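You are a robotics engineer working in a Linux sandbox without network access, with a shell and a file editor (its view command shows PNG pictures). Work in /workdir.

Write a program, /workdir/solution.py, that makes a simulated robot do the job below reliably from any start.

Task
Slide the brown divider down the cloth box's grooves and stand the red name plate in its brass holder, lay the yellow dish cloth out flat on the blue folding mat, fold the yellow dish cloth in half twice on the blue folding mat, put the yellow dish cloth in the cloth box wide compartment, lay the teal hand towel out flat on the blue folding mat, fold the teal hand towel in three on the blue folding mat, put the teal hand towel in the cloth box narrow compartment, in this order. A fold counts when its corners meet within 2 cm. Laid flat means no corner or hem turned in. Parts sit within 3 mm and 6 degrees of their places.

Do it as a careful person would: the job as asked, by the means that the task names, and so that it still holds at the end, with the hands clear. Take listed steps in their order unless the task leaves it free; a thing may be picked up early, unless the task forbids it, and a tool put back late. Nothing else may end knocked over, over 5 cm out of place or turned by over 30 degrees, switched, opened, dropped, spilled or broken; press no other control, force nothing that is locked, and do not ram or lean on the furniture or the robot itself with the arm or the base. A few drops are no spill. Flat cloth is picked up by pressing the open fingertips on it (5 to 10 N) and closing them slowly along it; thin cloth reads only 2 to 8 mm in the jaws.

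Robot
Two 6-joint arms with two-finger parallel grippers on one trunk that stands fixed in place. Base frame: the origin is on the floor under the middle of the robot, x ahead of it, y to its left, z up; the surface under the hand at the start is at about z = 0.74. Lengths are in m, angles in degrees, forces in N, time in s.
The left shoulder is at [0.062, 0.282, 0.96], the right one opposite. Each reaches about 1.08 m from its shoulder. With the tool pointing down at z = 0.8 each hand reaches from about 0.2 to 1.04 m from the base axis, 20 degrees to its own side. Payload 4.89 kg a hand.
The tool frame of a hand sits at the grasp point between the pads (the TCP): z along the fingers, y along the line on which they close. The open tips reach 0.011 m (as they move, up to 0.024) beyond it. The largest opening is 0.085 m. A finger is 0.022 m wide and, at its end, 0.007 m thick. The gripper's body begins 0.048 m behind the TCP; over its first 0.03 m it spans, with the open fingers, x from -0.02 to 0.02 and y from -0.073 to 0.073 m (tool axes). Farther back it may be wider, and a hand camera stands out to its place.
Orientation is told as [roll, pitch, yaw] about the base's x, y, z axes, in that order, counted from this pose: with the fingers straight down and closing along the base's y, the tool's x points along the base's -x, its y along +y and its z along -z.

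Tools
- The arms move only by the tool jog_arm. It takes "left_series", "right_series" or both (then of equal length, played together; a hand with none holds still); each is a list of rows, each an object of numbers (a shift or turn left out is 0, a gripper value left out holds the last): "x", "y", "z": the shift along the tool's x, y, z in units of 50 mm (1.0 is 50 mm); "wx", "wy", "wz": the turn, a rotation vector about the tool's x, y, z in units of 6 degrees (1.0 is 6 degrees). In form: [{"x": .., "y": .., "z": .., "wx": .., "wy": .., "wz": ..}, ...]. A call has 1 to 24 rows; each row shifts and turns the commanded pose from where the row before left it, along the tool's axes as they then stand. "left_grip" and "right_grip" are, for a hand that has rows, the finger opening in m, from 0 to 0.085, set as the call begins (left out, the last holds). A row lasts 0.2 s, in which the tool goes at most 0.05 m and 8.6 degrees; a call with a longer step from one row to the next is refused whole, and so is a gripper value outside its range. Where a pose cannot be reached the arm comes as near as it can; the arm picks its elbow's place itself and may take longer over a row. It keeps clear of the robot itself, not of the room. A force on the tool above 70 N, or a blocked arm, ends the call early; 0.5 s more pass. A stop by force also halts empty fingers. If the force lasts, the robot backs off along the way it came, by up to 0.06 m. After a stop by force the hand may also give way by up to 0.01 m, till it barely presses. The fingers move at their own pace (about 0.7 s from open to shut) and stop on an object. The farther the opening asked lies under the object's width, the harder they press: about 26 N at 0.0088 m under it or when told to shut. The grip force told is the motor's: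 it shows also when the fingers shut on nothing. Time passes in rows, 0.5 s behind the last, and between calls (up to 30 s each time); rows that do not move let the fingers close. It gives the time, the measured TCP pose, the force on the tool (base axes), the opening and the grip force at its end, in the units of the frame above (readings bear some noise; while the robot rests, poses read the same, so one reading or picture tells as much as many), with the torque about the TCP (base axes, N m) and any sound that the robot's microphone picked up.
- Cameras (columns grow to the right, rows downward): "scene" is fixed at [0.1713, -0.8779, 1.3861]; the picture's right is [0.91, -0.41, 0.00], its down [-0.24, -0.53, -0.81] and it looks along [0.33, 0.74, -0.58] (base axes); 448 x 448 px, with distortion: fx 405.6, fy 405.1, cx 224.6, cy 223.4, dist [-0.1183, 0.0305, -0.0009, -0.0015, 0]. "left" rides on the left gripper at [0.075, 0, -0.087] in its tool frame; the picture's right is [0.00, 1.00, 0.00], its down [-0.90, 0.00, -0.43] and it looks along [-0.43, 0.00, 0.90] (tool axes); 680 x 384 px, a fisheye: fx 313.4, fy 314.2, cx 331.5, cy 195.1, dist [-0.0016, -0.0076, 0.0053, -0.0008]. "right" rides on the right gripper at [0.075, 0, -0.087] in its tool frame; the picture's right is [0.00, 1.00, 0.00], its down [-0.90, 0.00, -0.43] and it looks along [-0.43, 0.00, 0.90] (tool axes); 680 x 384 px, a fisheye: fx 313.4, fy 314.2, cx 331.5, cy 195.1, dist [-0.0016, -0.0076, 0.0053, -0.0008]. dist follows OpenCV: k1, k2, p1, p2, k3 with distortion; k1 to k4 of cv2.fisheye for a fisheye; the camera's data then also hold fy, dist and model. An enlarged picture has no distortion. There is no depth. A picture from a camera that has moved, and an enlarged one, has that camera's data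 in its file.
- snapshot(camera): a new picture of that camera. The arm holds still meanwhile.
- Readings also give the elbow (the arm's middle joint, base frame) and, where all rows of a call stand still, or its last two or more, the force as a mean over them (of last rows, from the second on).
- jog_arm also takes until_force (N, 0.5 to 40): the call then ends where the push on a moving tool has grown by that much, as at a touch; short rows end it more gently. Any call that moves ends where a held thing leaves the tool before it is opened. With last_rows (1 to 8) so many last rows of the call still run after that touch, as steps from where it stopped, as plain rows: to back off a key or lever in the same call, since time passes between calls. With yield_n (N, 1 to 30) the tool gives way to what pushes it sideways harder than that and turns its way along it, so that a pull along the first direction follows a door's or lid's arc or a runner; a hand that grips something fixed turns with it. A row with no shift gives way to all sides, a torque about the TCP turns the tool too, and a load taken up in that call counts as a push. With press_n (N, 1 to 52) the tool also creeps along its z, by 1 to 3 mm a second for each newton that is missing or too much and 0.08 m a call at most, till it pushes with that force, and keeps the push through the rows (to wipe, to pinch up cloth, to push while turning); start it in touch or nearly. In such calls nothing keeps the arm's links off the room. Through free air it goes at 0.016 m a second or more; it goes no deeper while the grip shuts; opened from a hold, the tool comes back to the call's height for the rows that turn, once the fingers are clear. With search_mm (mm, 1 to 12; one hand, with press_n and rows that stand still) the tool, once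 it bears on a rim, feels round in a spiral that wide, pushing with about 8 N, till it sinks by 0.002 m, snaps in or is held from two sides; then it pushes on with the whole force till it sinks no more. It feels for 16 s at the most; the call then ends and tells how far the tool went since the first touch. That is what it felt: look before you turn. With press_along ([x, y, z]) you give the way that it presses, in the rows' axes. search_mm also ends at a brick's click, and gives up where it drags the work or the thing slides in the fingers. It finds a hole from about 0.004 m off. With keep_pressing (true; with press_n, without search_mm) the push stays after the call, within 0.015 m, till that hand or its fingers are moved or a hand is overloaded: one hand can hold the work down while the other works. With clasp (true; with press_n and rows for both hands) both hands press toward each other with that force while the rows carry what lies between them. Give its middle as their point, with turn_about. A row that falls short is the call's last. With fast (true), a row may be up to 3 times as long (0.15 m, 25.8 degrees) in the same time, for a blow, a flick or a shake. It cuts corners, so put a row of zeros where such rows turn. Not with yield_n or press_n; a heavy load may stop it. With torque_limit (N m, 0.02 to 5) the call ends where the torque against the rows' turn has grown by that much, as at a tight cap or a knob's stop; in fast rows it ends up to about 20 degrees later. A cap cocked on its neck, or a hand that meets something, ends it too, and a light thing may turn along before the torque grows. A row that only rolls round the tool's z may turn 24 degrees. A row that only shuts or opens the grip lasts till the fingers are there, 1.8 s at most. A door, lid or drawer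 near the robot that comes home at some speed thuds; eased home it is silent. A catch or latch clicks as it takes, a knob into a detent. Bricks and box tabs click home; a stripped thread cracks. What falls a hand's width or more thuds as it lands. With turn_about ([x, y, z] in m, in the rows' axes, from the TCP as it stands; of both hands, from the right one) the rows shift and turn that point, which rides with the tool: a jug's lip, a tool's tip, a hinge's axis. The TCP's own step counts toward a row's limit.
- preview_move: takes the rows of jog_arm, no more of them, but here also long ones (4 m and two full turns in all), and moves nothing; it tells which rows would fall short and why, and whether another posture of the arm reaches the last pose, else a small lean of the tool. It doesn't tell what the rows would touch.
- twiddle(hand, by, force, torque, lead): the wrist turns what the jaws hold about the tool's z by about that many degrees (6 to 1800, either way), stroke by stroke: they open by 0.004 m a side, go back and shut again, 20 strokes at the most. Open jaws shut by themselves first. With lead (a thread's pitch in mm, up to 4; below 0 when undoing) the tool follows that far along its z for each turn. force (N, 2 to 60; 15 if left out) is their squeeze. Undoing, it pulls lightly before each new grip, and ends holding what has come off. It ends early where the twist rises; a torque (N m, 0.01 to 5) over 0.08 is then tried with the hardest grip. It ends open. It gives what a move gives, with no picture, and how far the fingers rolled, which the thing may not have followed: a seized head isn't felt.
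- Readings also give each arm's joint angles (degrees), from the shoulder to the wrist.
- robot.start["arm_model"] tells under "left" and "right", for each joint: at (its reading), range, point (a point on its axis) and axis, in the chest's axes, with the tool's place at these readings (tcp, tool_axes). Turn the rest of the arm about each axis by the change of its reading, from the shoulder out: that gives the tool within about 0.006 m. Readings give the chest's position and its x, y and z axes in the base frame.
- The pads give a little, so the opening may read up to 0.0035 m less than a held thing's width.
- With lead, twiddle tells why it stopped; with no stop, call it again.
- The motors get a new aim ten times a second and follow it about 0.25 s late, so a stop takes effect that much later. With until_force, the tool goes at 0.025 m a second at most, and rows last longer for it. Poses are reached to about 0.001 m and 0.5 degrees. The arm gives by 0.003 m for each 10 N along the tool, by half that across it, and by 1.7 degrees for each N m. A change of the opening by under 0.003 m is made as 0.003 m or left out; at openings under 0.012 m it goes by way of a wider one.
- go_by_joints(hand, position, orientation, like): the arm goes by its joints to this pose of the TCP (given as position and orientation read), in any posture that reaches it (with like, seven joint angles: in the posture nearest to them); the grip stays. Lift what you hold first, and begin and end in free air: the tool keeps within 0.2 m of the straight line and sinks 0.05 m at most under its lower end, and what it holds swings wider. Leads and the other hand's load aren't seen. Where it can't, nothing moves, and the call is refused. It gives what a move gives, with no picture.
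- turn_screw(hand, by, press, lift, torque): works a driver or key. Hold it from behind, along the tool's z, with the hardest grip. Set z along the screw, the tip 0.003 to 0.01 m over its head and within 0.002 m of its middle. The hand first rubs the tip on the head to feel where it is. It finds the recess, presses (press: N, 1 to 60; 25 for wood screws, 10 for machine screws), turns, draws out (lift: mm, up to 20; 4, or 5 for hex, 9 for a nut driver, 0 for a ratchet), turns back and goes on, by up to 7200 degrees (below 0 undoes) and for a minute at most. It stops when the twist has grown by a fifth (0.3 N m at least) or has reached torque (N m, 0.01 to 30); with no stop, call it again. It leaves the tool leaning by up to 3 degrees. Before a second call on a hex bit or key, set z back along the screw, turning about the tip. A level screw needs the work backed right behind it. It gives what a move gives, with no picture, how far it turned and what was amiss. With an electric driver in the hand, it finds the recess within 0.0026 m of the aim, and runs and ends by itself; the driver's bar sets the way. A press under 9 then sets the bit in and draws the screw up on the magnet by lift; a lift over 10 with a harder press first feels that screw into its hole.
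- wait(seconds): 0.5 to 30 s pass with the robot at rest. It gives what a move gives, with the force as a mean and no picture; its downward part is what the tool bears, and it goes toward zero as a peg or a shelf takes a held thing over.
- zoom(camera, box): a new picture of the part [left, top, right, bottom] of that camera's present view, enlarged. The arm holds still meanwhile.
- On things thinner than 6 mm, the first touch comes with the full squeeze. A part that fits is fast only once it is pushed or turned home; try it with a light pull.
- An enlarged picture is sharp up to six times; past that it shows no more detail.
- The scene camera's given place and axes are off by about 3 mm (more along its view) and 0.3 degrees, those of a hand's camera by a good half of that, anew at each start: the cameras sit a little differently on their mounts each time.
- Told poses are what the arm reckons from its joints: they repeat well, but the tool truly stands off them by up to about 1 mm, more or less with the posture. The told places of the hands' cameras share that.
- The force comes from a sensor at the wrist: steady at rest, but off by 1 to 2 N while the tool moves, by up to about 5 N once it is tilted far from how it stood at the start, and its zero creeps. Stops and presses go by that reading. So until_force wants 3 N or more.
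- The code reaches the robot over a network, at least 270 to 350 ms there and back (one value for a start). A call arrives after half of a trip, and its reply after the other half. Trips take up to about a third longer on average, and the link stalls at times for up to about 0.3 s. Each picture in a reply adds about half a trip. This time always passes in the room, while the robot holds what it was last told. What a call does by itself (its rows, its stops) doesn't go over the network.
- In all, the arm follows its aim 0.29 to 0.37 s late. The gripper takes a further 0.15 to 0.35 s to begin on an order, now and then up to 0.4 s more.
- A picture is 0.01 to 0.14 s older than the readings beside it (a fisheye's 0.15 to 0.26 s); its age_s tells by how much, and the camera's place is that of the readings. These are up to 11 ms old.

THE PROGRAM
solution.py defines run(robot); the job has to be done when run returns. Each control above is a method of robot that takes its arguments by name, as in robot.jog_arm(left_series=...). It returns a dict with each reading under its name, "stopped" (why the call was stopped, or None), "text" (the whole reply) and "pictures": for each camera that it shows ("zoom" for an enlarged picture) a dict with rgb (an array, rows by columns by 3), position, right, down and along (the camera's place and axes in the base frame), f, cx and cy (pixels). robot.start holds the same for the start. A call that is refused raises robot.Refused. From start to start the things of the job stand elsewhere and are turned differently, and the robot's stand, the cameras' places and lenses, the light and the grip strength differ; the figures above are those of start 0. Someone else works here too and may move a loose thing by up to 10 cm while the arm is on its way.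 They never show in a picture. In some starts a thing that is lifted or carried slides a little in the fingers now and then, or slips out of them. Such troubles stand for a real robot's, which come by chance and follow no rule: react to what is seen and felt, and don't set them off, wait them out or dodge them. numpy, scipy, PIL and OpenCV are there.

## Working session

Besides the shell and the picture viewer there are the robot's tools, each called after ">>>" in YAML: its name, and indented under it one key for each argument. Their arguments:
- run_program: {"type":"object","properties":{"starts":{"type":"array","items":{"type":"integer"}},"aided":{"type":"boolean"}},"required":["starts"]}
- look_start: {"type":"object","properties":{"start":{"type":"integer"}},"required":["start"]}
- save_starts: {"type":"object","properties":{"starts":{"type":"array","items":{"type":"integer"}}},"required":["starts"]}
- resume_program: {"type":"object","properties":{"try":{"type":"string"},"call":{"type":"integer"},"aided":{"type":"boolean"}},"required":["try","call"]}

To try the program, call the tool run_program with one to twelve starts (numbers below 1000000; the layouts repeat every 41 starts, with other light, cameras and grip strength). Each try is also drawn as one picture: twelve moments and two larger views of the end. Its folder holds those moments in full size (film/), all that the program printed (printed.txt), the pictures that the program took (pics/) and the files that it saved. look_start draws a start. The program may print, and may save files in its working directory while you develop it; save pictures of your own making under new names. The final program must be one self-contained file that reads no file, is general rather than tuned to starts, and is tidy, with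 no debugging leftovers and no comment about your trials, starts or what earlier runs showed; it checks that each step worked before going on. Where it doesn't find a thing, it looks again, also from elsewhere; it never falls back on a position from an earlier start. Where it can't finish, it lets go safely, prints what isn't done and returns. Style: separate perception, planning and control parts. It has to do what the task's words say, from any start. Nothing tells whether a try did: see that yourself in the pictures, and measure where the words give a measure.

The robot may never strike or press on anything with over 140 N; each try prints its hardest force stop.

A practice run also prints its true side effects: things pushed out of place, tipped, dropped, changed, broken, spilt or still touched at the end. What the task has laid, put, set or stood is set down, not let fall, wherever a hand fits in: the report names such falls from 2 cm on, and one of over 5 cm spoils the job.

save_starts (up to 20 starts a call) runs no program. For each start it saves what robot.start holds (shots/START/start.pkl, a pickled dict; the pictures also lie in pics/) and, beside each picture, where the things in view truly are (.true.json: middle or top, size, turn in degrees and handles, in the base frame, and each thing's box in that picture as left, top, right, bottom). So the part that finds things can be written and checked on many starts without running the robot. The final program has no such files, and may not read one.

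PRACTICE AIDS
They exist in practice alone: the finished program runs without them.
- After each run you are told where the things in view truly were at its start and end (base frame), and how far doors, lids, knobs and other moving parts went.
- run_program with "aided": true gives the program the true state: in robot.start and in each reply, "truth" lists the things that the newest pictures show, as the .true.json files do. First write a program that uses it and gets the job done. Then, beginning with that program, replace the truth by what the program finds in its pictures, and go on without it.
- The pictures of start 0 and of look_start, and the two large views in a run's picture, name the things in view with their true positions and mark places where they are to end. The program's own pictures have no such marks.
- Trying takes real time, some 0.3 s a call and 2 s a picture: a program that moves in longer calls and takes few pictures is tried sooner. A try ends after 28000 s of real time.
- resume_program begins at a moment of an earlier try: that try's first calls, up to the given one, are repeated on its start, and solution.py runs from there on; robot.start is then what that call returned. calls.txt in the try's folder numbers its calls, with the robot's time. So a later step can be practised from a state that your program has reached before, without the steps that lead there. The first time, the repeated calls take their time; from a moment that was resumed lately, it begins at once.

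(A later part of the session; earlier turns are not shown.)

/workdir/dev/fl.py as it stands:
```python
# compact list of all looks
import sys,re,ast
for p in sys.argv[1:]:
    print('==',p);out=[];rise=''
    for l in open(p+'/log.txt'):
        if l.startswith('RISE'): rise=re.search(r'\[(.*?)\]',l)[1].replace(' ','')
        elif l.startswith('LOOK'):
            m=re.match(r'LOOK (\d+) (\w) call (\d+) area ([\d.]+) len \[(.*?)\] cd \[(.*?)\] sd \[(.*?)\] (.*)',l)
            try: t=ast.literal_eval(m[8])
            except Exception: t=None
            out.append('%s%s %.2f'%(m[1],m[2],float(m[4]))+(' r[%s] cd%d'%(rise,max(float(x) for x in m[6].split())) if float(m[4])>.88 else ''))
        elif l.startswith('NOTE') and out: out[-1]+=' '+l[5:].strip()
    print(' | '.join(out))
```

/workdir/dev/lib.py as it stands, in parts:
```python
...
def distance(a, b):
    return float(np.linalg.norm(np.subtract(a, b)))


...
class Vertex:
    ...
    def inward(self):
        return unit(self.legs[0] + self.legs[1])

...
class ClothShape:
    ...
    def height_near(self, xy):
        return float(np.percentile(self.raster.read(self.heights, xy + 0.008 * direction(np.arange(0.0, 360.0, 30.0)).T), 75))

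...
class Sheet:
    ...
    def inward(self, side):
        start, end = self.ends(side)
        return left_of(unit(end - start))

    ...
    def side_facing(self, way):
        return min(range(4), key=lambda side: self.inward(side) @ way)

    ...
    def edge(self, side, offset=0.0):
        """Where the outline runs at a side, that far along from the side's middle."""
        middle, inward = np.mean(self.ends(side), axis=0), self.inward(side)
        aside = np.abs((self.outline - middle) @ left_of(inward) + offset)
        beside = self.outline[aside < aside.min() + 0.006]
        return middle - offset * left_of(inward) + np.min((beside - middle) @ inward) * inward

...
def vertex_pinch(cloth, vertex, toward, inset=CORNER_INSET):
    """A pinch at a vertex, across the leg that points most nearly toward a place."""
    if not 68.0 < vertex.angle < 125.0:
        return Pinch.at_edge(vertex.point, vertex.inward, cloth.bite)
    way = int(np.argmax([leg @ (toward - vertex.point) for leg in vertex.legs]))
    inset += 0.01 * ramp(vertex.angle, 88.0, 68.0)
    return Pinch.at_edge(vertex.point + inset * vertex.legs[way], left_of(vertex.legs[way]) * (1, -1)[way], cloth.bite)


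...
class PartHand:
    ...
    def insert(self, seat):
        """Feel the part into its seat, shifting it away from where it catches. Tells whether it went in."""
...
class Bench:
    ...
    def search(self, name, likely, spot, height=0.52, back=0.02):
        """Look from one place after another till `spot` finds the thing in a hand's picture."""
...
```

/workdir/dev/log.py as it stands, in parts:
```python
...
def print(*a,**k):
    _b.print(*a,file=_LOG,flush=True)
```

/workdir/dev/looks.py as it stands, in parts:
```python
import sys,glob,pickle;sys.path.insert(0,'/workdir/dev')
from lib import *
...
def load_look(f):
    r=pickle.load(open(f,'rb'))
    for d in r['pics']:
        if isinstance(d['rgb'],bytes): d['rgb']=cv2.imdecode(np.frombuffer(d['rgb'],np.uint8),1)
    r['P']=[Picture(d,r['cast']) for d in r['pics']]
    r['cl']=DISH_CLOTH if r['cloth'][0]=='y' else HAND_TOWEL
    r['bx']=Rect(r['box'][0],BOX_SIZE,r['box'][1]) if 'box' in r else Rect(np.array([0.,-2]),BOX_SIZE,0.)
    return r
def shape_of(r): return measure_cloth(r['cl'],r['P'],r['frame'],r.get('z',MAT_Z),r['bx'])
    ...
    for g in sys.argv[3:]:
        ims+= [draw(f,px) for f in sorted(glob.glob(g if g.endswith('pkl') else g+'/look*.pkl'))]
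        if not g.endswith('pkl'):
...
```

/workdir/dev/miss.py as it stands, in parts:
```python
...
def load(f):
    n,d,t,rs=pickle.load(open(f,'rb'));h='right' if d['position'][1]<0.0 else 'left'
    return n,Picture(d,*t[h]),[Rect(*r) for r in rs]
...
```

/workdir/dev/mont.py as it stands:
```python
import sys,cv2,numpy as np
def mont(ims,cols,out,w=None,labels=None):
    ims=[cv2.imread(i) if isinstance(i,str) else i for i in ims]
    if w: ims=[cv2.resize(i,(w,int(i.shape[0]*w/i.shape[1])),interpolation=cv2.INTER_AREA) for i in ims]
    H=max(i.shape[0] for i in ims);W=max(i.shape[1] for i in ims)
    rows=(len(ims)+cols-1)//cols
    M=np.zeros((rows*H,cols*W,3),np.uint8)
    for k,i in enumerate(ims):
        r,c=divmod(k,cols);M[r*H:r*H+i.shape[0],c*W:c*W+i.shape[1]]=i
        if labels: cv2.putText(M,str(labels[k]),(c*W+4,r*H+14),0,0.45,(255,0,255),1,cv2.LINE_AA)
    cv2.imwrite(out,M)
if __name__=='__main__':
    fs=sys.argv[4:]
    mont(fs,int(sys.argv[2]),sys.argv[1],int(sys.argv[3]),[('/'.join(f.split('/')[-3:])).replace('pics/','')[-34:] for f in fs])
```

View /tmp/m.png

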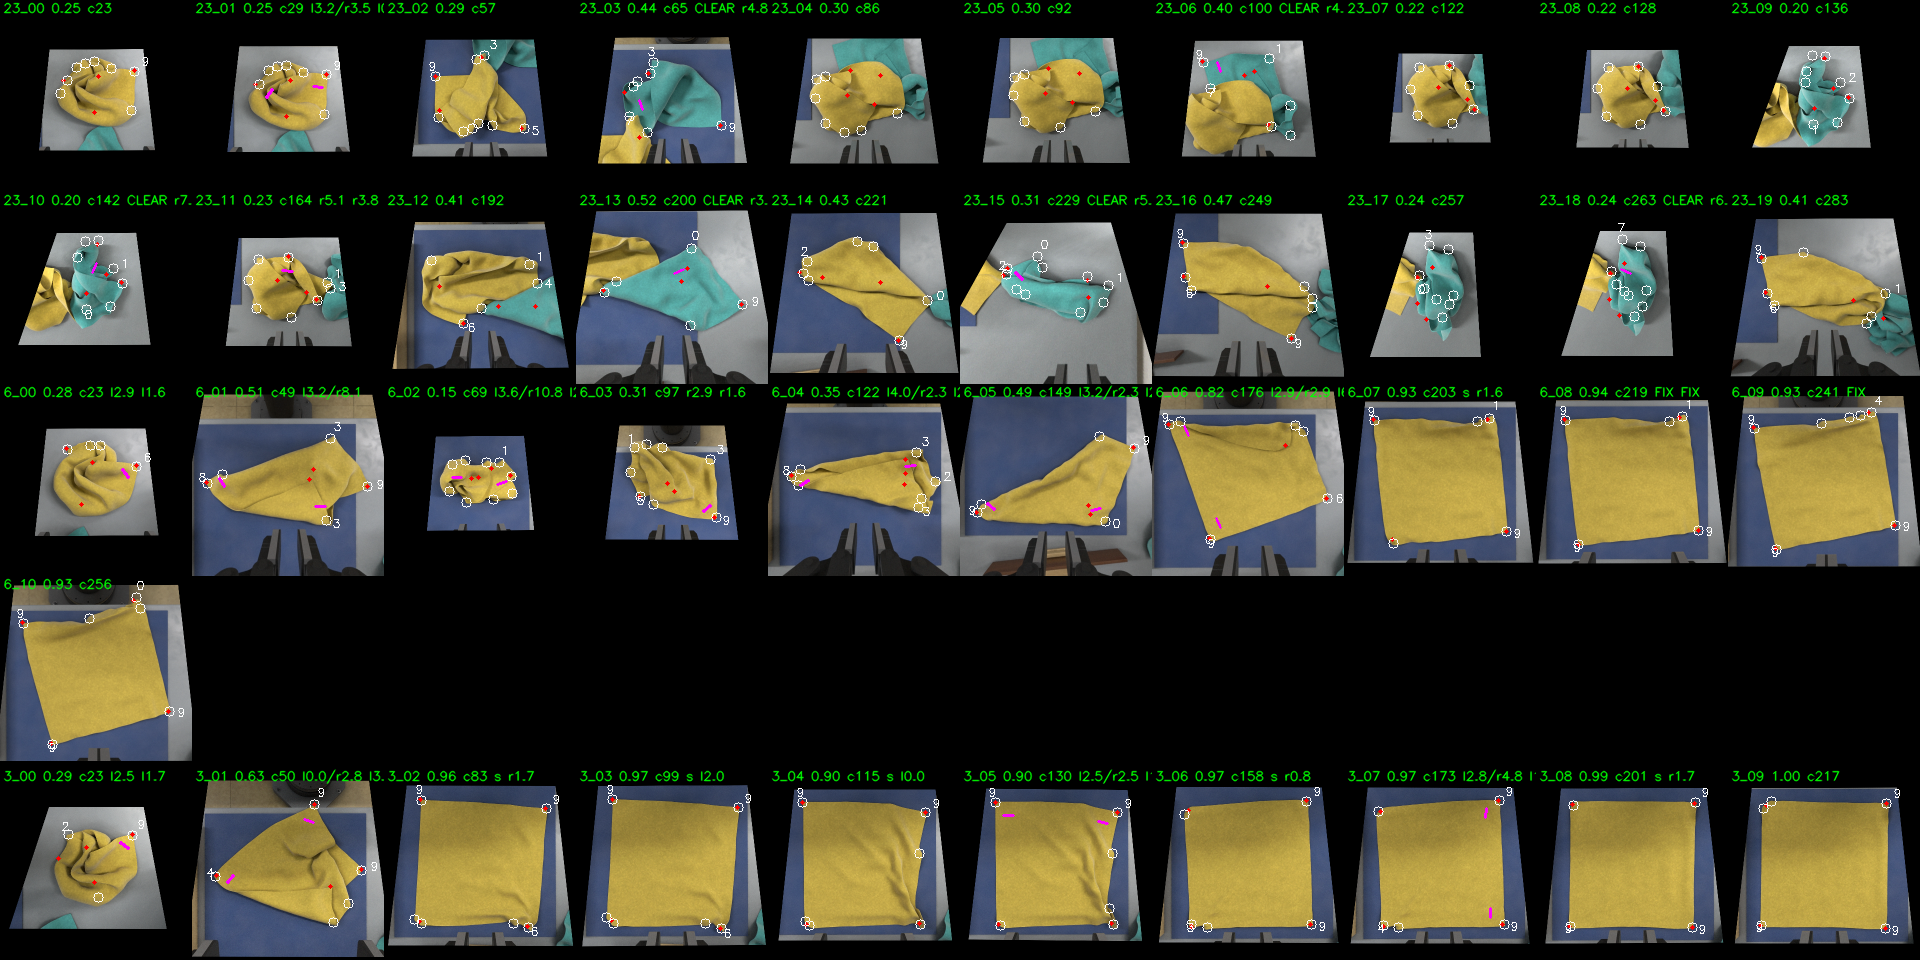

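View /workdir/runs/077_start23/film.png

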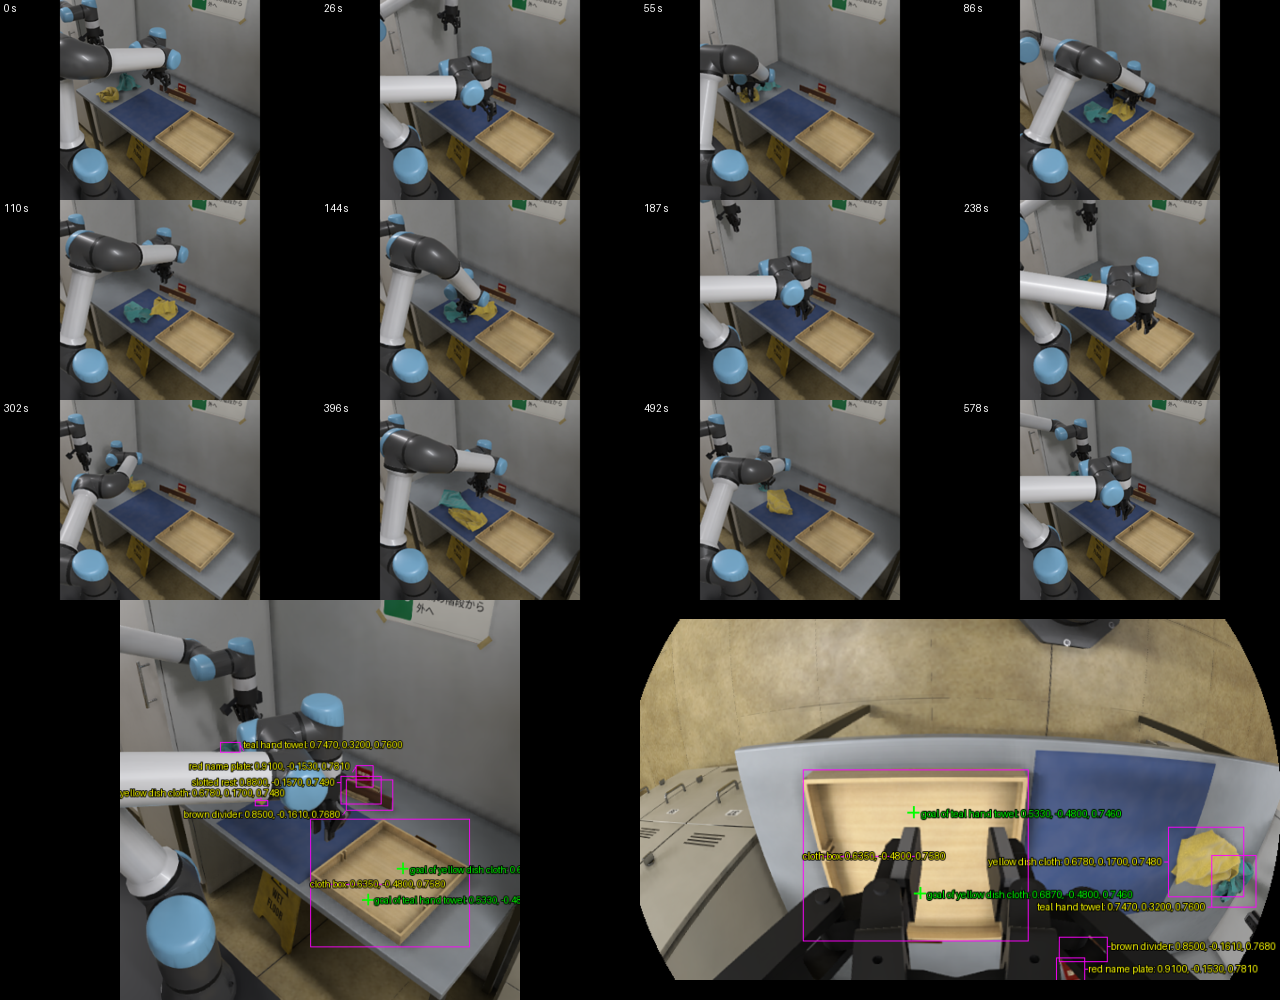

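```bash
cd /workdir; python3 dev/fl.py runs/07[4-7]* > /tmp/fl.txt; python3 - <<'E'
import re
name=None
for l in open('/tmp/fl.txt'):
    if l.startswith('=='): name=l.split('/')[-1].strip();continue
    p=[x.strip() for x in l.split('|')]
    for a,b in zip(p,p[1:]):
        if re.search(r' (s|FIX)( |$)',a) and 'r[' in a: print(name,a,' => ',b[:32])
E
```

```text
074_start1 2t 0.99 r[] cd10 s r1.9  =>  3t 1.00 r[] cd14 l3.5/r3.2 l1.6/
074_start21 1t 0.97 r[] cd6 s r0.0  =>  2t 0.97 r[] cd5 l2.7/r2.7 l1.5/r
074_start22 1t 0.91 r[] cd14 s l1.6  =>  2t 0.96 r[] cd12 s r0.0
074_start22 2t 0.96 r[] cd12 s r0.0  =>  3t 0.97 r[] cd9 l2.8/r4.0 l1.6/r
074_start22 4t 1.01 r[] cd14 s l1.6  =>  5t 1.00 r[] cd4 F3 l2.0/r2.0
074_start3 3y 1.00 r[] cd9 s l1.7  =>  4y 1.00 r[] cd3 FLIP l2.5/r2.8 l
074_start7 3t 1.00 r[] cd10 s r1.9  =>  4t 1.00 r[] cd15 l3.2/r2.9 l3.5/
074_start7 5t 0.99 r[] cd12 s r1.6  =>  6t 1.01 r[] cd12
075_start17 8y 0.95 r[4,7,4,14] cd8 s l0.0  =>  9y 0.96 r[2,7,2,13] cd7 s l2.1
075_start17 9y 0.96 r[2,7,2,13] cd7 s l2.1  =>  10y 0.91 r[1,9,3,12] cd8 s r0.0
075_start17 10y 0.91 r[1,9,3,12] cd8 s r0.0  =>  11y 0.92 r[3,10,3,14] cd7 l2.1/r
075_start17 12y 0.99 r[2,1,4,0] cd9 s l1.6  =>  13y 0.97 r[3,2,3,0] cd4 s l0.0
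075_start17 13y 0.97 r[3,2,3,0] cd4 s l0.0  =>  14y 0.98 r[3,2,4,4] cd5 l4.7/r2.
075_start17 15y 0.98 r[1,5,3,9] cd5 s l2.9  =>  16y 0.95 r[1,6,2,8] cd7 s l0.0
075_start17 16y 0.95 r[1,6,2,8] cd7 s l0.0  =>  17y 0.95 r[1,7,3,10] cd7 s r1.3
075_start17 17y 0.95 r[1,7,3,10] cd7 s r1.3  =>  18y 0.96 r[6,6,1,7] cd8 l3.1/r3.
075_start17 19y 1.00 r[0,3,7,7] cd10 s l2.1  =>  20y 1.01 r[2,4,9,8] cd16 l3.1/r2
075_start17 21y 0.95 r[9,2,5,8] cd12 s r1.6  =>  22y 0.99 r[5,1,5,8] cd13 s l1.6
075_start17 22y 0.99 r[5,1,5,8] cd13 s l1.6  =>  23y 1.02 r[5,1,5,4] cd13
075_start19 3y 0.94 r[4,-1,7,10] cd7 s l2.7  =>  4y 0.93 r[0,0,6,9] cd7 s r0.0
075_start19 4y 0.93 r[0,0,6,9] cd7 s r0.0  =>  5y 0.92 r[1,-1,5,12] cd6 s l0.0
075_start19 5y 0.92 r[1,-1,5,12] cd6 s l0.0  =>  6y 0.92 r[0,-2,4,9] cd5 l2.7/r2.
075_start19 7y 0.94 r[1,1,8,2] cd8 s l1.5  =>  8y 0.98 r[2,1,6,2] cd7 s r0.0
075_start19 8y 0.98 r[2,1,6,2] cd7 s r0.0  =>  9y 0.98 r[2,2,8,1] cd7 l2.0/r2.4
075_start19 10y 0.97 r[6,0,3,6] cd7 LOOSE s l0.0  =>  11y 0.98 r[4,1,3,4] cd9 l3.2/r4.
075_start19 12y 0.99 r[2,2,6,3] cd6 s r0.0  =>  13y 0.98 r[2,3,6,3] cd6 l1.5/r5.
075_start19 14y 0.93 r[5,22,4,0] cd13 s r10.9  =>  15y 0.91 r[0,21,3,-1] cd12 s l0.
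075_start19 15y 0.91 r[0,21,3,-1] cd12 s l0.0  =>  16y 0.92 r[1,20,1,0] cd12 l2.4/r
075_start19 17y 0.95 r[4,1,3,7] cd7 s r0.0  =>  18y 0.95 r[4,0,1,3] cd8 s l1.5
075_start19 18y 0.95 r[4,0,1,3] cd8 s l1.5  =>  19y 0.96 r[4,1,2,1] cd7 l2.4/r2.
075_start19 20y 0.91 r[2,20,1,9] cd8 s r4.8  =>  21y 0.91 r[1,5,4,8] cd4 s l0.0
075_start19 21y 0.91 r[1,5,4,8] cd4 s l0.0  =>  22y 0.92 r[2,4,1,7] cd3 s r0.0
075_start19 22y 0.92 r[2,4,1,7] cd3 s r0.0  =>  23y 0.91 r[1,5,1,8] cd4 l3.2/r4.
075_start19 24y 0.94 r[9,3,6,3] cd5 s r0.0  =>  25y 0.94 r[8,1,6,3] cd7 s r1.2
075_start19 25y 0.94 r[8,1,6,3] cd7 s r1.2  =>  26y 0.92 r[14,3,7,4] cd5
075_start30 7y 0.93 r[3,0,7,12] cd10 s l0.0  =>  8y 0.93 r[3,0,7,9] cd20 LOOSE s 
075_start30 8y 0.93 r[3,0,7,9] cd20 LOOSE s r0.0  =>  9y 0.97 r[4,1,7,6] cd15 l3.6/r2.
075_start30 10y 0.98 r[6,5,3,11] cd21 s l1.6  =>  11y 1.00 r[6,7,2,9] cd8 l2.7/r8.
075_start30 12y 0.98 r[4,1,1,0] cd5 s r2.4  =>  13y 1.00 r[7,2,1,0] cd11 l3.6/r2
075_start31 6y 0.99 r[5,6,5,-1] cd8 s l0.0  =>  7y 1.00 r[5,7,3,0] cd7 l4.3/r3.2
075_start31 8y 0.98 r[3,11,11,5] cd22 s r1.1  =>  9y 0.98 r[4,6,12,7] cd20 s l2.9
075_start31 9y 0.98 r[4,6,12,7] cd20 s l2.9  =>  10y 0.97 r[4,10,9,5] cd18 s l1.1
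075_start31 10y 0.97 r[4,10,9,5] cd18 s l1.1  =>  11y 0.97 r[4,8,10,10] cd17 l4.7/
075_start31 12y 1.00 r[7,-1,11,8] cd20 s l2.2  =>  13y 1.00 r[9,3,9,11] cd20 s r2.2
075_start31 13y 1.00 r[9,3,9,11] cd20 s r2.2  =>  14y 1.00 r[2,3,11,8] cd18 l2.5/r
075_start31 15y 0.99 r[-1,2,9,3] cd20 s l1.4  =>  16y 1.00 r[-1,5,7,3] cd4 l4.3/r3
075_start33 5y 0.98 r[1,6,2,2] cd6 s r0.0  =>  6y 0.99 r[0,5,2,-1] cd5 FLIP l11
075_start33 14t 0.95 r[1,2,7,9] cd13 s l3.1  =>  15t 0.96 r[3,3,11,6] cd15 s l0.0
075_start33 15t 0.96 r[3,3,11,6] cd15 s l0.0  =>  16t 0.97 r[3,4,4,5] cd15 l11.7/r
075_start33 17t 0.97 r[10,0,5,2] cd18 LOOSE s r2.3  =>  18t 0.98 r[7,0,6,1] cd22 s l2.0
075_start33 18t 0.98 r[7,0,6,1] cd22 s l2.0  =>  19t 0.99 r[13,1,7,3] cd21 l10.9/
075_start33 20t 0.99 r[3,2,3,7] cd18 s r2.0  =>  21t 0.99 r[3,4,5,8] cd10 s l2.3
075_start33 21t 0.99 r[3,4,5,8] cd10 s l2.3  =>  22t 1.00 r[3,4,5,5] cd5 F3 l4.3/
075_start35 2y 1.00 r[2,12,3,0] cd18 s r2.0  =>  3y 0.99 r[3,12,3,1] cd23 l2.4/r2
075_start35 4y 1.01 r[7,3,4,1] cd18 s r1.7  =>  5y 1.02 r[6,3,5,3] cd3 FLIP l3.1
075_start35 10y 0.95 r[13,3,0,15] cd5 s l2.0  =>  11y 0.96 r[12,3,0,12] cd5 s l2.4
075_start35 11y 0.96 r[12,3,0,12] cd5 s l2.4  =>  12y 0.96 r[10,1,-1,12] cd9 s r0.
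075_start35 12y 0.96 r[10,1,-1,12] cd9 s r0.0  =>  13y 0.95 r[9,3,0,11] cd9 l3.1/r3
075_start35 14y 1.01 r[1,6,7,1] cd11 s r1.7  =>  15y 1.00 r[2,2,5,0] cd7 s l1.7
075_start35 15y 1.00 r[2,2,5,0] cd7 s l1.7  =>  16y 1.02 r[3,3,4,0] cd5 FLIP l2.
075_start36 3y 0.91 r[3,3,10,12] cd17 s l2.4  =>  4y 0.97 r[4,1,4,9] cd21 l2.4/r3.
075_start36 5y 1.00 r[5,2,3,2] cd11 s l1.6  =>  6y 1.01 r[4,2,6,3] cd3 FLIP l2.8
075_start36 13t 0.98 r[5,4,4,4] cd6 s l2.4  =>  14t 0.99 r[4,2,2,7] cd14 l2.8/r3
075_start36 15t 0.97 r[1,2,5,1] cd6 s r0.0  =>  16t 0.97 r[0,2,4,-1] cd6 s l1.6
075_start36 16t 0.97 r[0,2,4,-1] cd6 s l1.6  =>  17t 0.98 r[1,3,1,0] cd5 F3 l2.0/
075_start37 8y 0.96 r[8,7,3,8] cd14 s l2.0  =>  9y 0.97 r[7,9,4,9] cd21 l3.2/r2.
075_start37 11y 0.94 r[5,3,9,5] cd13 s l0.8  =>  12y 0.95 r[5,3,8,4] cd9 s l0.0
075_start37 12y 0.95 r[5,3,8,4] cd9 s l0.0  =>  13y 0.95 r[5,3,3,4] cd8 s r1.6
075_start37 13y 0.95 r[5,3,3,4] cd8 s r1.6  =>  14y 0.98 r[4,2,3,3] cd9 l3.2/r2.
075_start38 4y 0.96 r[0,14,1,4] cd5 s l0.0  =>  5y 0.96 r[1,14,1,4] cd5 s r0.0
075_start38 5y 0.96 r[1,14,1,4] cd5 s r0.0  =>  6y 0.96 r[1,14,3,6] cd6 l1.5/r2.
075_start38 10y 0.95 r[3,8,0,3] cd3 LOOSE s r0.0  =>  11y 0.95 r[3,10,2,2] cd4 l3.6/r4
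075_start39 3y 1.00 r[14,5,2,8] cd15 s r2.0  =>  4y 0.98 r[8,6,0,7] cd17 s r0.0
075_start39 4y 0.98 r[8,6,0,7] cd17 s r0.0  =>  5y 0.97 r[9,4,1,7] cd17 l2.0/r4.
075_start39 6y 0.98 r[9,5,6,4] cd9 s r2.0  =>  7y 1.00 r[4,7,7,6] cd8 l4.4/r1.5
075_start39 12y 0.94 r[14,3,3,4] cd3 LOOSE s l2.4/r4.8 l1.5/r1.5  =>  13y 1.01 r[4,2,8,2] cd7 l2.7/r2.
075_start39 19t 0.94 r[0,11,2,-2] cd6 LOOSE s r0.0  =>  20t 0.93 r[1,13,4,0] cd5 s r0.0
075_start39 20t 0.93 r[1,13,4,0] cd5 s r0.0  =>  21t 0.94 r[-1,6,3,-1] cd5 s l4.4
075_start39 21t 0.94 r[-1,6,3,-1] cd5 s l4.4  =>  22t 0.98 r[-1,7,11,1] cd20
075_start40 5y 1.01 r[7,1,4,1] cd12 s r1.5  =>  6y 1.03 r[4,2,3,2] cd7 FLIP l3.3
075_start40 13t 0.98 r[0,1,2,8] cd20 s l1.5  =>  14t 1.01 r[0,0,2,4] cd5 F3 l2.2/
076_start17 7y 0.96 r[1,9,3,10] cd13 s l1.3  =>  8y 0.99 r[1,9,3,3] cd8 l9.6/r3.6
076_start19 4y 0.95 r[0,6,2,3] cd5 FIX FIX  =>  5y 0.97 r[2,3,3,6] cd4 FIX FIX
076_start19 5y 0.97 r[2,3,3,6] cd4 FIX FIX  =>  6y 0.97 r[3,4,1,0] cd3 PRE FLIP 
076_start30 7y 0.99 r[7,7,9,0] cd12 s r1.6  =>  8y 0.99 r[6,10,7,3] cd9 l3.6/r2.
076_start30 9y 0.95 r[10,6,6,8] cd11 s l1.6  =>  10y 0.97 r[11,6,5,5] cd14 s r1.6
076_start30 10y 0.97 r[11,6,5,5] cd14 s r1.6  =>  11y 0.99 r[7,7,4,8] cd12
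076_start35 2y 0.99 r[1,2,13,2] cd13 s l2.0  =>  3y 1.01 r[2,3,6,3] cd10 PRE FLIP
076_start36 4y 0.99 r[1,3,12,-1] cd7 FIX  =>  5y 0.99 r[1,6,6,-2] cd3 PRE FLIP
076_start38 7y 0.91 r[14,17,2,12] cd15 s r2.0  =>  8y 0.91 r[9,13,2,12] cd18 s l1.5
076_start38 8y 0.91 r[9,13,2,12] cd18 s l1.5  =>  9y 0.95 r[11,15,3,13] cd14 l2.4/
076_start38 10y 0.94 r[10,12,3,20] cd23 s r2.0  =>  11y 0.94 r[5,6,2,16] cd21
076_start6 9y 0.96 r[2,3,7,6] cd20 s l1.6  =>  10y 0.99 r[3,3,5,3] cd7 PRE FLIP
077_start3 2y 0.97 r[3,7,10,0] cd12 s r1.7  =>  3y 0.98 r[3,7,14,2] cd16 s l2.0
077_start3 3y 0.98 r[3,7,14,2] cd16 s l2.0  =>  4y 0.91 r[2,5,16,0] cd13 s l0.0
077_start3 4y 0.91 r[2,5,16,0] cd13 s l0.0  =>  5y 0.91 r[2,4,15,-1] cd14 l2.5/r
077_start3 6y 0.98 r[3,14,6,4] cd10 s r0.8  =>  7y 0.99 r[5,14,7,4] cd12 l2.8/r4
077_start3 8y 1.00 r[6,4,2,6] cd9 s r1.7  =>  9y 1.01 r[7,3,0,6] cd13
077_start36 5y 0.94 r[13,0,5,2] cd9 FIX FIX  =>  6y 0.94 r[6,6,6,-1] cd7 FIX FIX
077_start36 6y 0.94 r[6,6,6,-1] cd7 FIX FIX  =>  7y 0.95 r[3,10,4,0] cd12
077_start37 3y 1.01 r[11,2,3,3] cd13 s r1.6  =>  4y 1.00 r[7,3,5,5] cd5 FLIP l10.
077_start48 2y 0.95 r[1,6,0,7] cd8 FIX  =>  3y 0.99 r[2,5,-1,7] cd5 FLIP l4.
077_start6 7y 0.94 r[4,4,2,14] cd14 s r1.6  =>  8y 0.95 r[4,0,0,13] cd9 FIX FIX
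077_start6 8y 0.95 r[4,0,0,13] cd9 FIX FIX  =>  9y 0.94 r[3,0,0,11] cd4 FIX
077_start6 9y 0.94 r[3,0,0,11] cd4 FIX  =>  10y 0.93 r[2,0,0,10] cd7
```

```bash
cd /workdir; cp -r src dev/src_v9; cat src/20_plan_arm.py | sed -n 1,227p; cat dev/ed.py; cat dev/common.py | head -80
```

```text
# =============================================================================
# Planning: reach, clearance and viewpoints
# =============================================================================

ARM_BASE = {"left": np.array([0.06, 0.42, 0.96]), "right": np.array([0.06, -0.42, 0.96])}
UPPER_ARM, FOREARM, ARM_FOLDED = 0.425, 0.392, 0.165
WRIST_ACROSS, WRIST_AHEAD, WRIST_TO_TCP = 0.127, 0.100, 0.242
WRIST_RANGE, MOST_FIRST_LEAN = 171.0, 19.0
HAND_CLEARANCE, ROOM_CLEARANCE = 0.022, 0.003


def arm_plane(hand, pose):
    """The bearing of the arm's plane, and the distance and height of the forearm's end in it."""
    fingers = pose.axes[:, 2]
    wrist = pose.tip - (TIP_REACH + WRIST_TO_TCP) * fingers - ARM_BASE[hand]
    span = max(np.hypot(wrist[0], wrist[1]), 1.01 * WRIST_ACROSS)
    azimuth = bearing(wrist) + SIDE[hand] * np.degrees(np.arcsin(WRIST_ACROSS / span))
    ahead = unit([-fingers[2], fingers[:2] @ direction(azimuth)])
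    return azimuth, np.array([np.sqrt(span ** 2 - WRIST_ACROSS ** 2), wrist[2]]) - WRIST_AHEAD * ahead


def spare_reach(hand, pose):
    """How much farther the arm could stretch or fold at this pose."""
    stretch = np.linalg.norm(arm_plane(hand, pose)[1])
    return min(UPPER_ARM + FOREARM - stretch, stretch - ARM_FOLDED)


def easing_way(hand, pose):
    """The level direction in which the wrist gains spare reach."""
    return unit((ARM_BASE[hand] - pose.tip)[:2]) * np.sign(np.linalg.norm(arm_plane(hand, pose)[1]) - UPPER_ARM)


def wrist_turn(hand, pose):
    """The angle of the arm's last joint at this pose."""
    azimuth, axes = arm_plane(hand, pose)[0], pose.axes
    ahead = np.cross(axes[:, 2], at_height(direction(azimuth + 90.0), 0.0))
    return wrap(bearing(-ahead @ axes), around=pose.yaw - azimuth)


def sideways(pose, way):
    """The part of a level vector along which the hand can lean with both fingertips staying level."""
    return direction(pose.yaw) * np.clip(2.0 * direction(pose.yaw) @ way, -1.0, 1.0)


def within_reach(hand, pose, spare=0.015, level=False):
    """The pose, leaning as far as the arm needs."""
    way = sideways(pose, easing_way(hand, pose)) if level else easing_way(hand, pose)
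    for _ in range(50):
        if spare_reach(hand, pose) >= spare:
            break
        pose = replace(pose, lean=pose.lean + way)
    return pose


@dataclass
class Obstacle:
    footprint: Rect
    top: float


def hand_spheres(hand, pose):
    """Centres and radii of spheres that cover the fingers, gripper, camera, wrist and forearm."""
    half = pose.opening / 2
    parts = [(0, 0, z, 0.041) for z in (-0.095, -0.135, -0.175, -0.22, -0.262)] + [(0.081, 0, -0.1, 0.03)]
    for side in (1, -1):
        parts += [(0, side * (half + 0.002), 0.015, 0.009), (0, side * (half + 0.004), -0.004, 0.012),
                  (0, side * (half + 0.02), -0.027, 0.016), (0, side * (0.046 + 0.2 * half), -0.061, 0.019)]
    parts = np.array(parts)
    azimuth, end = arm_plane(hand, pose)
    length = np.linalg.norm(end)
    along = (length ** 2 + UPPER_ARM ** 2 - FOREARM ** 2) / (2 * length)
    elbow = along * unit(end) + np.sqrt(max(UPPER_ARM ** 2 - along ** 2, 0.0)) * left_of(unit(end))
    elbow, end = (ARM_BASE[hand] + at_height(point[0] * direction(azimuth), point[1]) for point in (elbow, end))
    bend = end + at_height(WRIST_ACROSS * direction(azimuth - 90.0 * SIDE[hand]), 0.0)
    wrist = pose.tcp - WRIST_TO_TCP * pose.axes[:, 2]
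    links = np.vstack([(wrist + bend) / 2, np.linspace(1.15 * bend - 0.15 * end, end, 3), np.linspace(end, elbow, 6)[1:]])
    return (np.vstack([pose.tcp + parts[:, :3] @ pose.axes.T, links]),
            np.r_[parts[:, 3], np.full(len(links) - 1, 0.043), 0.06])


def hand_gap(poses):
    """The free space between the two hands."""
    if len(poses) < 2:
        return np.inf
    (first, first_radii), (second, second_radii) = (hand_spheres(h, p) for h, p in poses.items())
    return np.min(np.linalg.norm(first[:, None] - second, axis=2) - first_radii[:, None] - second_radii)


def room_gap(hand, pose, obstacles):
    """The free space between a hand and the nearest obstacle."""
    centres, radii = hand_spheres(hand, pose)
    gap = np.inf
    for obstacle in obstacles:
        outside = np.column_stack([np.abs(obstacle.footprint.local(centres)) - obstacle.footprint.size / 2,
                                   centres[:, 2] - obstacle.top])
        gap = min(gap, np.min(np.linalg.norm(outside.clip(0), axis=1) - radii))
    return gap


def ways_to_follow(hand, track, obstacles):
    """The track as the hand can follow it: with the camera on either side, where that is possible."""
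    track = [within_reach(hand, pose, spare=0.008, level=pose.opening > 0.0) for pose in track]
    if any(spare_reach(hand, pose) < 0.0 for pose in track):
        return []
    wrist = np.array([wrist_turn(hand, pose) for pose in track])
    ways = [[replace(pose, yaw=pose.yaw + turn) for pose in track]
            for turn in np.arange(-540.0, 541.0, 180.0) if np.abs(wrist + turn).max() < WRIST_RANGE]
    return [way for way in ways if all(room_gap(hand, pose, obstacles) >= ROOM_CLEARANCE for pose in way)]


def assign_hands(tracks, parking, obstacles):
    """Give each of one or two tracks of poses a hand, the wrists leaning apart as far as they must.

    Returns the waypoints, each {hand: Pose} in the tracks' order; or None if the hands have no room.
    """
    apart = [unit((first.tip - last.tip)[:2]) for first, last in zip(tracks[0], tracks[-1])]
    options = []
    for hands in (HANDS, HANDS[::-1]):
        if any(SIDE[hands[0]] * way[1] < -0.35 for way in apart):
            continue
        for lean in (0.0, 6.0, 12.0, 18.0) if len(tracks) == 2 else (0.0,):
            ways = [ways_to_follow(hand, [replace(p, lean=p.lean + lean * sideways(p, sign * a))
                                          for p, a in zip(track, apart)], obstacles)
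                    for hand, track, sign in zip(hands, tracks, (1, -1))]
            for choice in product(*ways):
                path = [dict(zip(hands, poses)) for poses in zip(*choice)]
                gap = min(hand_gap({**parking, **poses}) for poses in path)
                tilts = [[distance(p.lean, q.lean) for p, q in zip(way, track)] for way, track in zip(choice, tracks)]
                turn = sum(abs(way[0].yaw) for way in choice)
                if gap >= HAND_CLEARANCE and max(tilt[0] for tilt in tilts) <= MOST_FIRST_LEAN:
                    options.append((sum(3 * tilt[0] + max(tilt) for tilt in tilts) - 100 * min(gap, 0.06) - gap + turn / 200, path))
            if options and options[-1][0] < 4 * lean:
                break
    return min(options, key=lambda option: option[0])[1] if options else None


def route(starts, goals, clear, obstacles):
    """Waypoints from starts to goals, the fingertips above `clear` and the hands apart on the way."""
    def raised(poses, aside=(0.0, 0.0)):
        poses = {hand: pose.at(max(pose.tip[2], clear)) for hand, pose in poses.items()}
        for hand, way in zip(HANDS, aside):
            if way:
                poses[hand] = replace(poses[hand].shifted((0.0, SIDE[hand] * way)), lean=np.zeros(2))
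        return {hand: within_reach(hand, pose, spare=0.004) for hand, pose in poses.items()}

    def margin(poses):
        return min(hand_gap(poses) - HAND_CLEARANCE, *(room_gap(h, p, obstacles) - 0.01 for h, p in poses.items()))

    enough = min(0.005, margin(raised(starts)) - 0.003, margin(raised(goals)) - 0.003)
    options = []
    for aside in ((0.0, 0.0), (0.04, 0.04), (0.0, 0.12), (0.09, 0.09), (0.0, 0.24), (0.15, 0.15), (-0.06, 0.1)):
        stages = [raised(starts), raised(starts, aside), raised(goals, aside), raised(goals)]
        least = min(margin({hand: first[hand].toward(second[hand], share) for hand in HANDS})
                    for first, second, count in zip(stages, stages[1:], (3, 12, 3))
                    for share in np.linspace(0, 1, count))
        options.append((least, stages + [goals]))
        if least >= enough:
            break
    return max(options, key=lambda option: option[0])[1]


def viewpoint(eye, target, yaw=0.0):
    """The pose that puts the camera at `eye`, the target's row amid those clear of the fingers."""
    ahead = direction(yaw)
    sight = np.degrees(np.arctan2((target - eye)[:2] @ ahead, eye[2] - target[2]))
    pose = Pose(np.zeros(3), yaw, ahead * (CAMERA_TILT - 14.5 - sight))
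    return replace(pose, tip=eye + pose.axes @ ([0.0, 0.0, TIP_REACH] - CAMERA_MOUNT))


def reachable_eye(hand, eye, target, obstacles):
    """The camera's place, shifted as far as the arm and the room ask."""
    back = at_height(easing_way(hand, viewpoint(eye, target)), 0.0)
    for _ in range(60):
        pose = viewpoint(eye, target)
        if spare_reach(hand, pose) >= 0.015 and room_gap(hand, replace(pose, opening=WIDE_OPEN), obstacles) > 0.0:
            break
        eye = eye + 0.01 * back
    return eye


def overhead_viewpoint(hand, target, height, obstacles, back=0.02):
    return viewpoint(reachable_eye(hand, target + [-back, 0.0, height], target, obstacles), target)


def stereo_viewpoints(hand, region, z, obstacles, spread):
    """Three camera places over a region, not in one line, as near to overhead as the arm reaches."""
    target = at_height((region.min(axis=0) + region.max(axis=0)) / 2, z)
    height = float(np.clip(1.32 * np.ptp(region[:, 0]), 0.27, 0.54))
    eye = reachable_eye(hand, target + [0.0, 0.0, height], target, obstacles)
    offsets = spread * height * np.array([[0, 0, 0], [-0.3, SIDE[hand], 0], [-1, 0.1 * SIDE[hand], 0]])
    return [viewpoint(reachable_eye(hand, eye + offset, target, obstacles), target) for offset in offsets]


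def nearer_hand(xy):
    return "left" if xy[1] > 0.0 else "right"


def lookouts(likely, obstacles, height, back):
    """Hands and poses from which to search the table, beginning with the likely place."""
    for xy in (likely, (0.62, 0.1), (0.62, -0.2), (0.62, -0.45), (0.85, -0.3), (0.85, 0.02), (0.6, 0.3), (0.48, 0.02)):
        yield nearer_hand(xy), overhead_viewpoint(nearer_hand(xy), at_height(xy, TABLE_Z), height, obstacles, back)


def calibration_poses(mat):
    """Both hands over the mat's sides, their cameras facing three ways in turn."""
    return [{hand: Pose(at_height(mat.world([-0.06, 0.17 * SIDE[hand]]), TABLE_Z + 0.21), yaw) for hand in HANDS}
            for yaw in (-90.0, 0.0, 90.0)]


def room_obstacles(mat):
    """The wall behind the table and the cupboard to its left."""
    return [Obstacle(Rect(mat.world(centre), np.array(size), 0.0), 2.0)
            for centre, size in (((0.6, 0.0), (0.4, 3.0)), ((0.3, 0.835), (0.8, 0.6)))]


def box_obstacles(box, parts):
    """The walls of the box and the parts that sit in it."""
    walls = [Rect(box.world(way * (box.size - BOX_WALL) / 2), np.where(way, BOX_WALL, box.size), box.yaw)
             for way in np.array([[1, 0], [-1, 0], [0, 1], [0, -1]])]
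    return ([Obstacle(wall, BOX_RIM_Z) for wall in walls]
            + [Obstacle(Rect(part.seat(box).centre[:2], part.size[:2], box.yaw), BOX_FLOOR_Z + part.height) for part in parts])


def parking_pose(hand, mat):
    return Pose(at_height(mat.world([-0.2, 0.3 * SIDE[hand]]), TABLE_Z + 0.26), 0.0)

def sub(f,a,b,n=1):
    f='/workdir/src/'+f;s=open(f).read();assert a in s,(f,a);open(f,'w').write(s.replace(a,b) if n==0 else s.replace(a,b,n))
def cut(f,a,b,new):
    "replace from marker a up to (not including) marker b (None: to the end)"
    f='/workdir/src/'+f;s=open(f).read();i=s.index(a);j=len(s) if b is None else s.index(b,i+1);open(f,'w').write(s[:i]+new+s[j:])
def lab(robot,mx,my,cloth,fitted=()):
    rig=Rig(robot);b=Bench(rig)
    b.mat=Rect(np.array([mx,my]),MAT_SIZE,0.0)
    b.box=Rect(b.mat.world([0.0075,-0.35]),BOX_SIZE,0.0)
    rig.obstacles=room_obstacles(b.mat)+box_obstacles(b.box,[DIVIDER,NAME_PLATE]);b.fitted=[DIVIDER,NAME_PLATE]
    rig.parking={h:parking_pose(h,b.mat) for h in HANDS}
    for h in HANDS: rig.cast[h]=colour_cast(rig.snapshot(h),b.mat)
    J=(DishClothJob if cloth is DISH_CLOTH else HandTowelJob)(b);J.tolerance=0.02
    return J
def tipshot(rig,h,r=0.045):
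    t=rig.pose(h).tip
    keep(rig.close_up(h,t+r*np.array([[1,1,0],[1,-1,0],[-1,1,0],[-1,-1,0],[0,0,1]])).data)
def spread(J,tag=''):
    c=np.array(truth(J.rig,J.cloth.name)['own_corners'])*1000
    s=Sheet(J.shape.outline)
    _b.print(tag,np.int32((c-c.mean(0)).round()).tolist(),'max %.0f'%max(distance(a,b) for a in c for b in c),'len',np.int32((s.lengths*1000).round()).tolist())
WATCH=[None]
_c3=Rig._call
def _c4(self,control,**a):
    r=_c3(self,control,**a)
    t=WATCH[0] and control=='jog_arm' and truth(self,WATCH[0])
    if t: print('   C',' '.join('%d,%d,%d'%(round(c[0]*1000),round(c[1]*1000),round(c[2]*1000-742)) for c in t['own_corners']))
    return r
Rig._call=_c4
_fin=ClothJob.finish
def _fin2(self):
    WATCH[0]=self.cloth.name
    try: _fin(self)
    except StepFailed as e:
        _b.print('FAILED',e)
        if self.bench.box.overhang(self.shape.centre)>0: raise
```

```bash
cd /workdir; cat > dev/gr.py <<'E'
import sys,glob,pickle,re;sys.path.insert(0,'/workdir/dev')
from looks import *
for d in sys.argv[1:]:
    fs=sorted(glob.glob(d+'/look*.pkl'))
    for k,f in enumerate(fs[:-1]):
        r=pickle.load(open(f,'rb'))
        if r['cloth'][0]=='y' and 'FLIP' in r.get('note','') and '/' not in r['note'] and 'NOPATH' not in r['note']:
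            r=load_look(f);h=shape_of(r);q=pickle.load(open(fs[k+1],'rb'));c=np.array(q['truth']['own_corners'])
            o=[]
            for w in (-1,1):
                s=h.sheet.side_facing(np.array([w,0.]));p=h.sheet.edge(s)+np.array([0,0.02])+0.018*h.sheet.inward(s)
                o.append(round(1000*h.height_near(p)))
            print(f[5:],'near/far ground',o,'pinch at','far' if r['pinches'][-1][0][0]>h.centre[0] else 'near',round(1000*max(distance(a,b) for a in c for b in c)))
        if 'STOW' in r.get('note',''):
            o=[]
            for g in fs[k:k+2]:
                sh=shape_of(load_look(g));o.append(round(1000*np.percentile(sh.heights[sh.mask],99)) if sh else None)
            print('    stow',f[5:],r['cloth'][0],o)
E
python3 dev/gr.py runs/07[2457]*
```

```text
    stow 072_start0/look_04.pkl y [15, 25]
    stow 072_start1/look_03.pkl t [23, 16]
    stow 072_start16/look_02.pkl t [17, 9]
072_start22/look_03.pkl near/far ground [4, 1] pinch at far 17
    stow 072_start22/look_04.pkl y [20, 18]
072_start58/look_03.pkl near/far ground [5, 3] pinch at far 12
    stow 072_start58/look_04.pkl y [18, 18]
    stow 074_start1/look_06.pkl t [18, 18]
    stow 074_start16/look_02.pkl t [16, 16]
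074_start17/look_03.pkl near/far ground [8, 8] pinch at far 22
    stow 074_start17/look_04.pkl y [22, 20]
    stow 074_start21/look_04.pkl t [13, 16]
    stow 074_start22/look_07.pkl t [11, 18]
074_start3/look_05.pkl near/far ground [3, 5] pinch at far 26
    stow 074_start3/look_06.pkl y [27, 52]
    stow 074_start42/look_03.pkl t [22, 39]
074_start48/look_04.pkl near/far ground [4, 2] pinch at far 21
    stow 074_start48/look_05.pkl y [24, 18]
074_start63/look_03.pkl near/far ground [5, 5] pinch at far 17
    stow 074_start63/look_04.pkl y [16, 19]
075_start30/look_15.pkl near/far ground [4, 4] pinch at far 32
    stow 075_start30/look_16.pkl y [33, 33]
075_start31/look_18.pkl near/far ground [4, 5] pinch at far 23
    stow 075_start31/look_19.pkl y [18, 17]
075_start33/look_07.pkl near/far ground [2, 4] pinch at far 38
    stow 075_start33/look_08.pkl y [22, 23]
    stow 075_start33/look_23.pkl t [19, 20]
075_start35/look_17.pkl near/far ground [-1, 3] pinch at far 195
075_start36/look_07.pkl near/far ground [5, 11] pinch at far 28
    stow 075_start36/look_08.pkl y [26, 24]
    stow 075_start36/look_18.pkl t [20, 12]
075_start37/look_04.pkl near/far ground [5, 6] pinch at far 20
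075_start37/look_16.pkl near/far ground [5, 7] pinch at far 10
    stow 075_start37/look_17.pkl y [21, 26]
075_start38/look_13.pkl near/far ground [5, 6] pinch at far 16
    stow 075_start38/look_14.pkl y [19, 17]
    stow 075_start38/look_19.pkl t [22, 16]
075_start39/look_15.pkl near/far ground [2, 5] pinch at far 12
    stow 075_start39/look_16.pkl y [15, 19]
075_start40/look_07.pkl near/far ground [2, 3] pinch at far 7
    stow 075_start40/look_08.pkl y [22, 28]
    stow 075_start40/look_15.pkl t [16, 13]
077_start17/look_03.pkl near/far ground [5, 3] pinch at near 33
077_start22/look_03.pkl near/far ground [5, 2] pinch at far 52
077_start35/look_03.pkl near/far ground [2, 5] pinch at near 23
077_start36/look_10.pkl near/far ground [8, 15] pinch at near 29
077_start37/look_05.pkl near/far ground [2, 2] pinch at far 9
    stow 077_start37/look_06.pkl y [21, 21]
077_start39/look_04.pkl near/far ground [2, 2] pinch at far 13
    stow 077_start39/look_05.pkl y [17, 17]
077_start48/look_04.pkl near/far ground [2, 1] pinch at far 18
077_start48/look_09.pkl near/far ground [4, 2] pinch at far 15
    stow 077_start48/look_10.pkl y [16, 18]
077_start58/look_03.pkl near/far ground [8, 6] pinch at far 14
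    stow 077_start58/look_04.pkl y [18, 19]
077_start63/look_03.pkl near/far ground [2, 0] pinch at far 14
    stow 077_start63/look_04.pkl y [17, 18]
```

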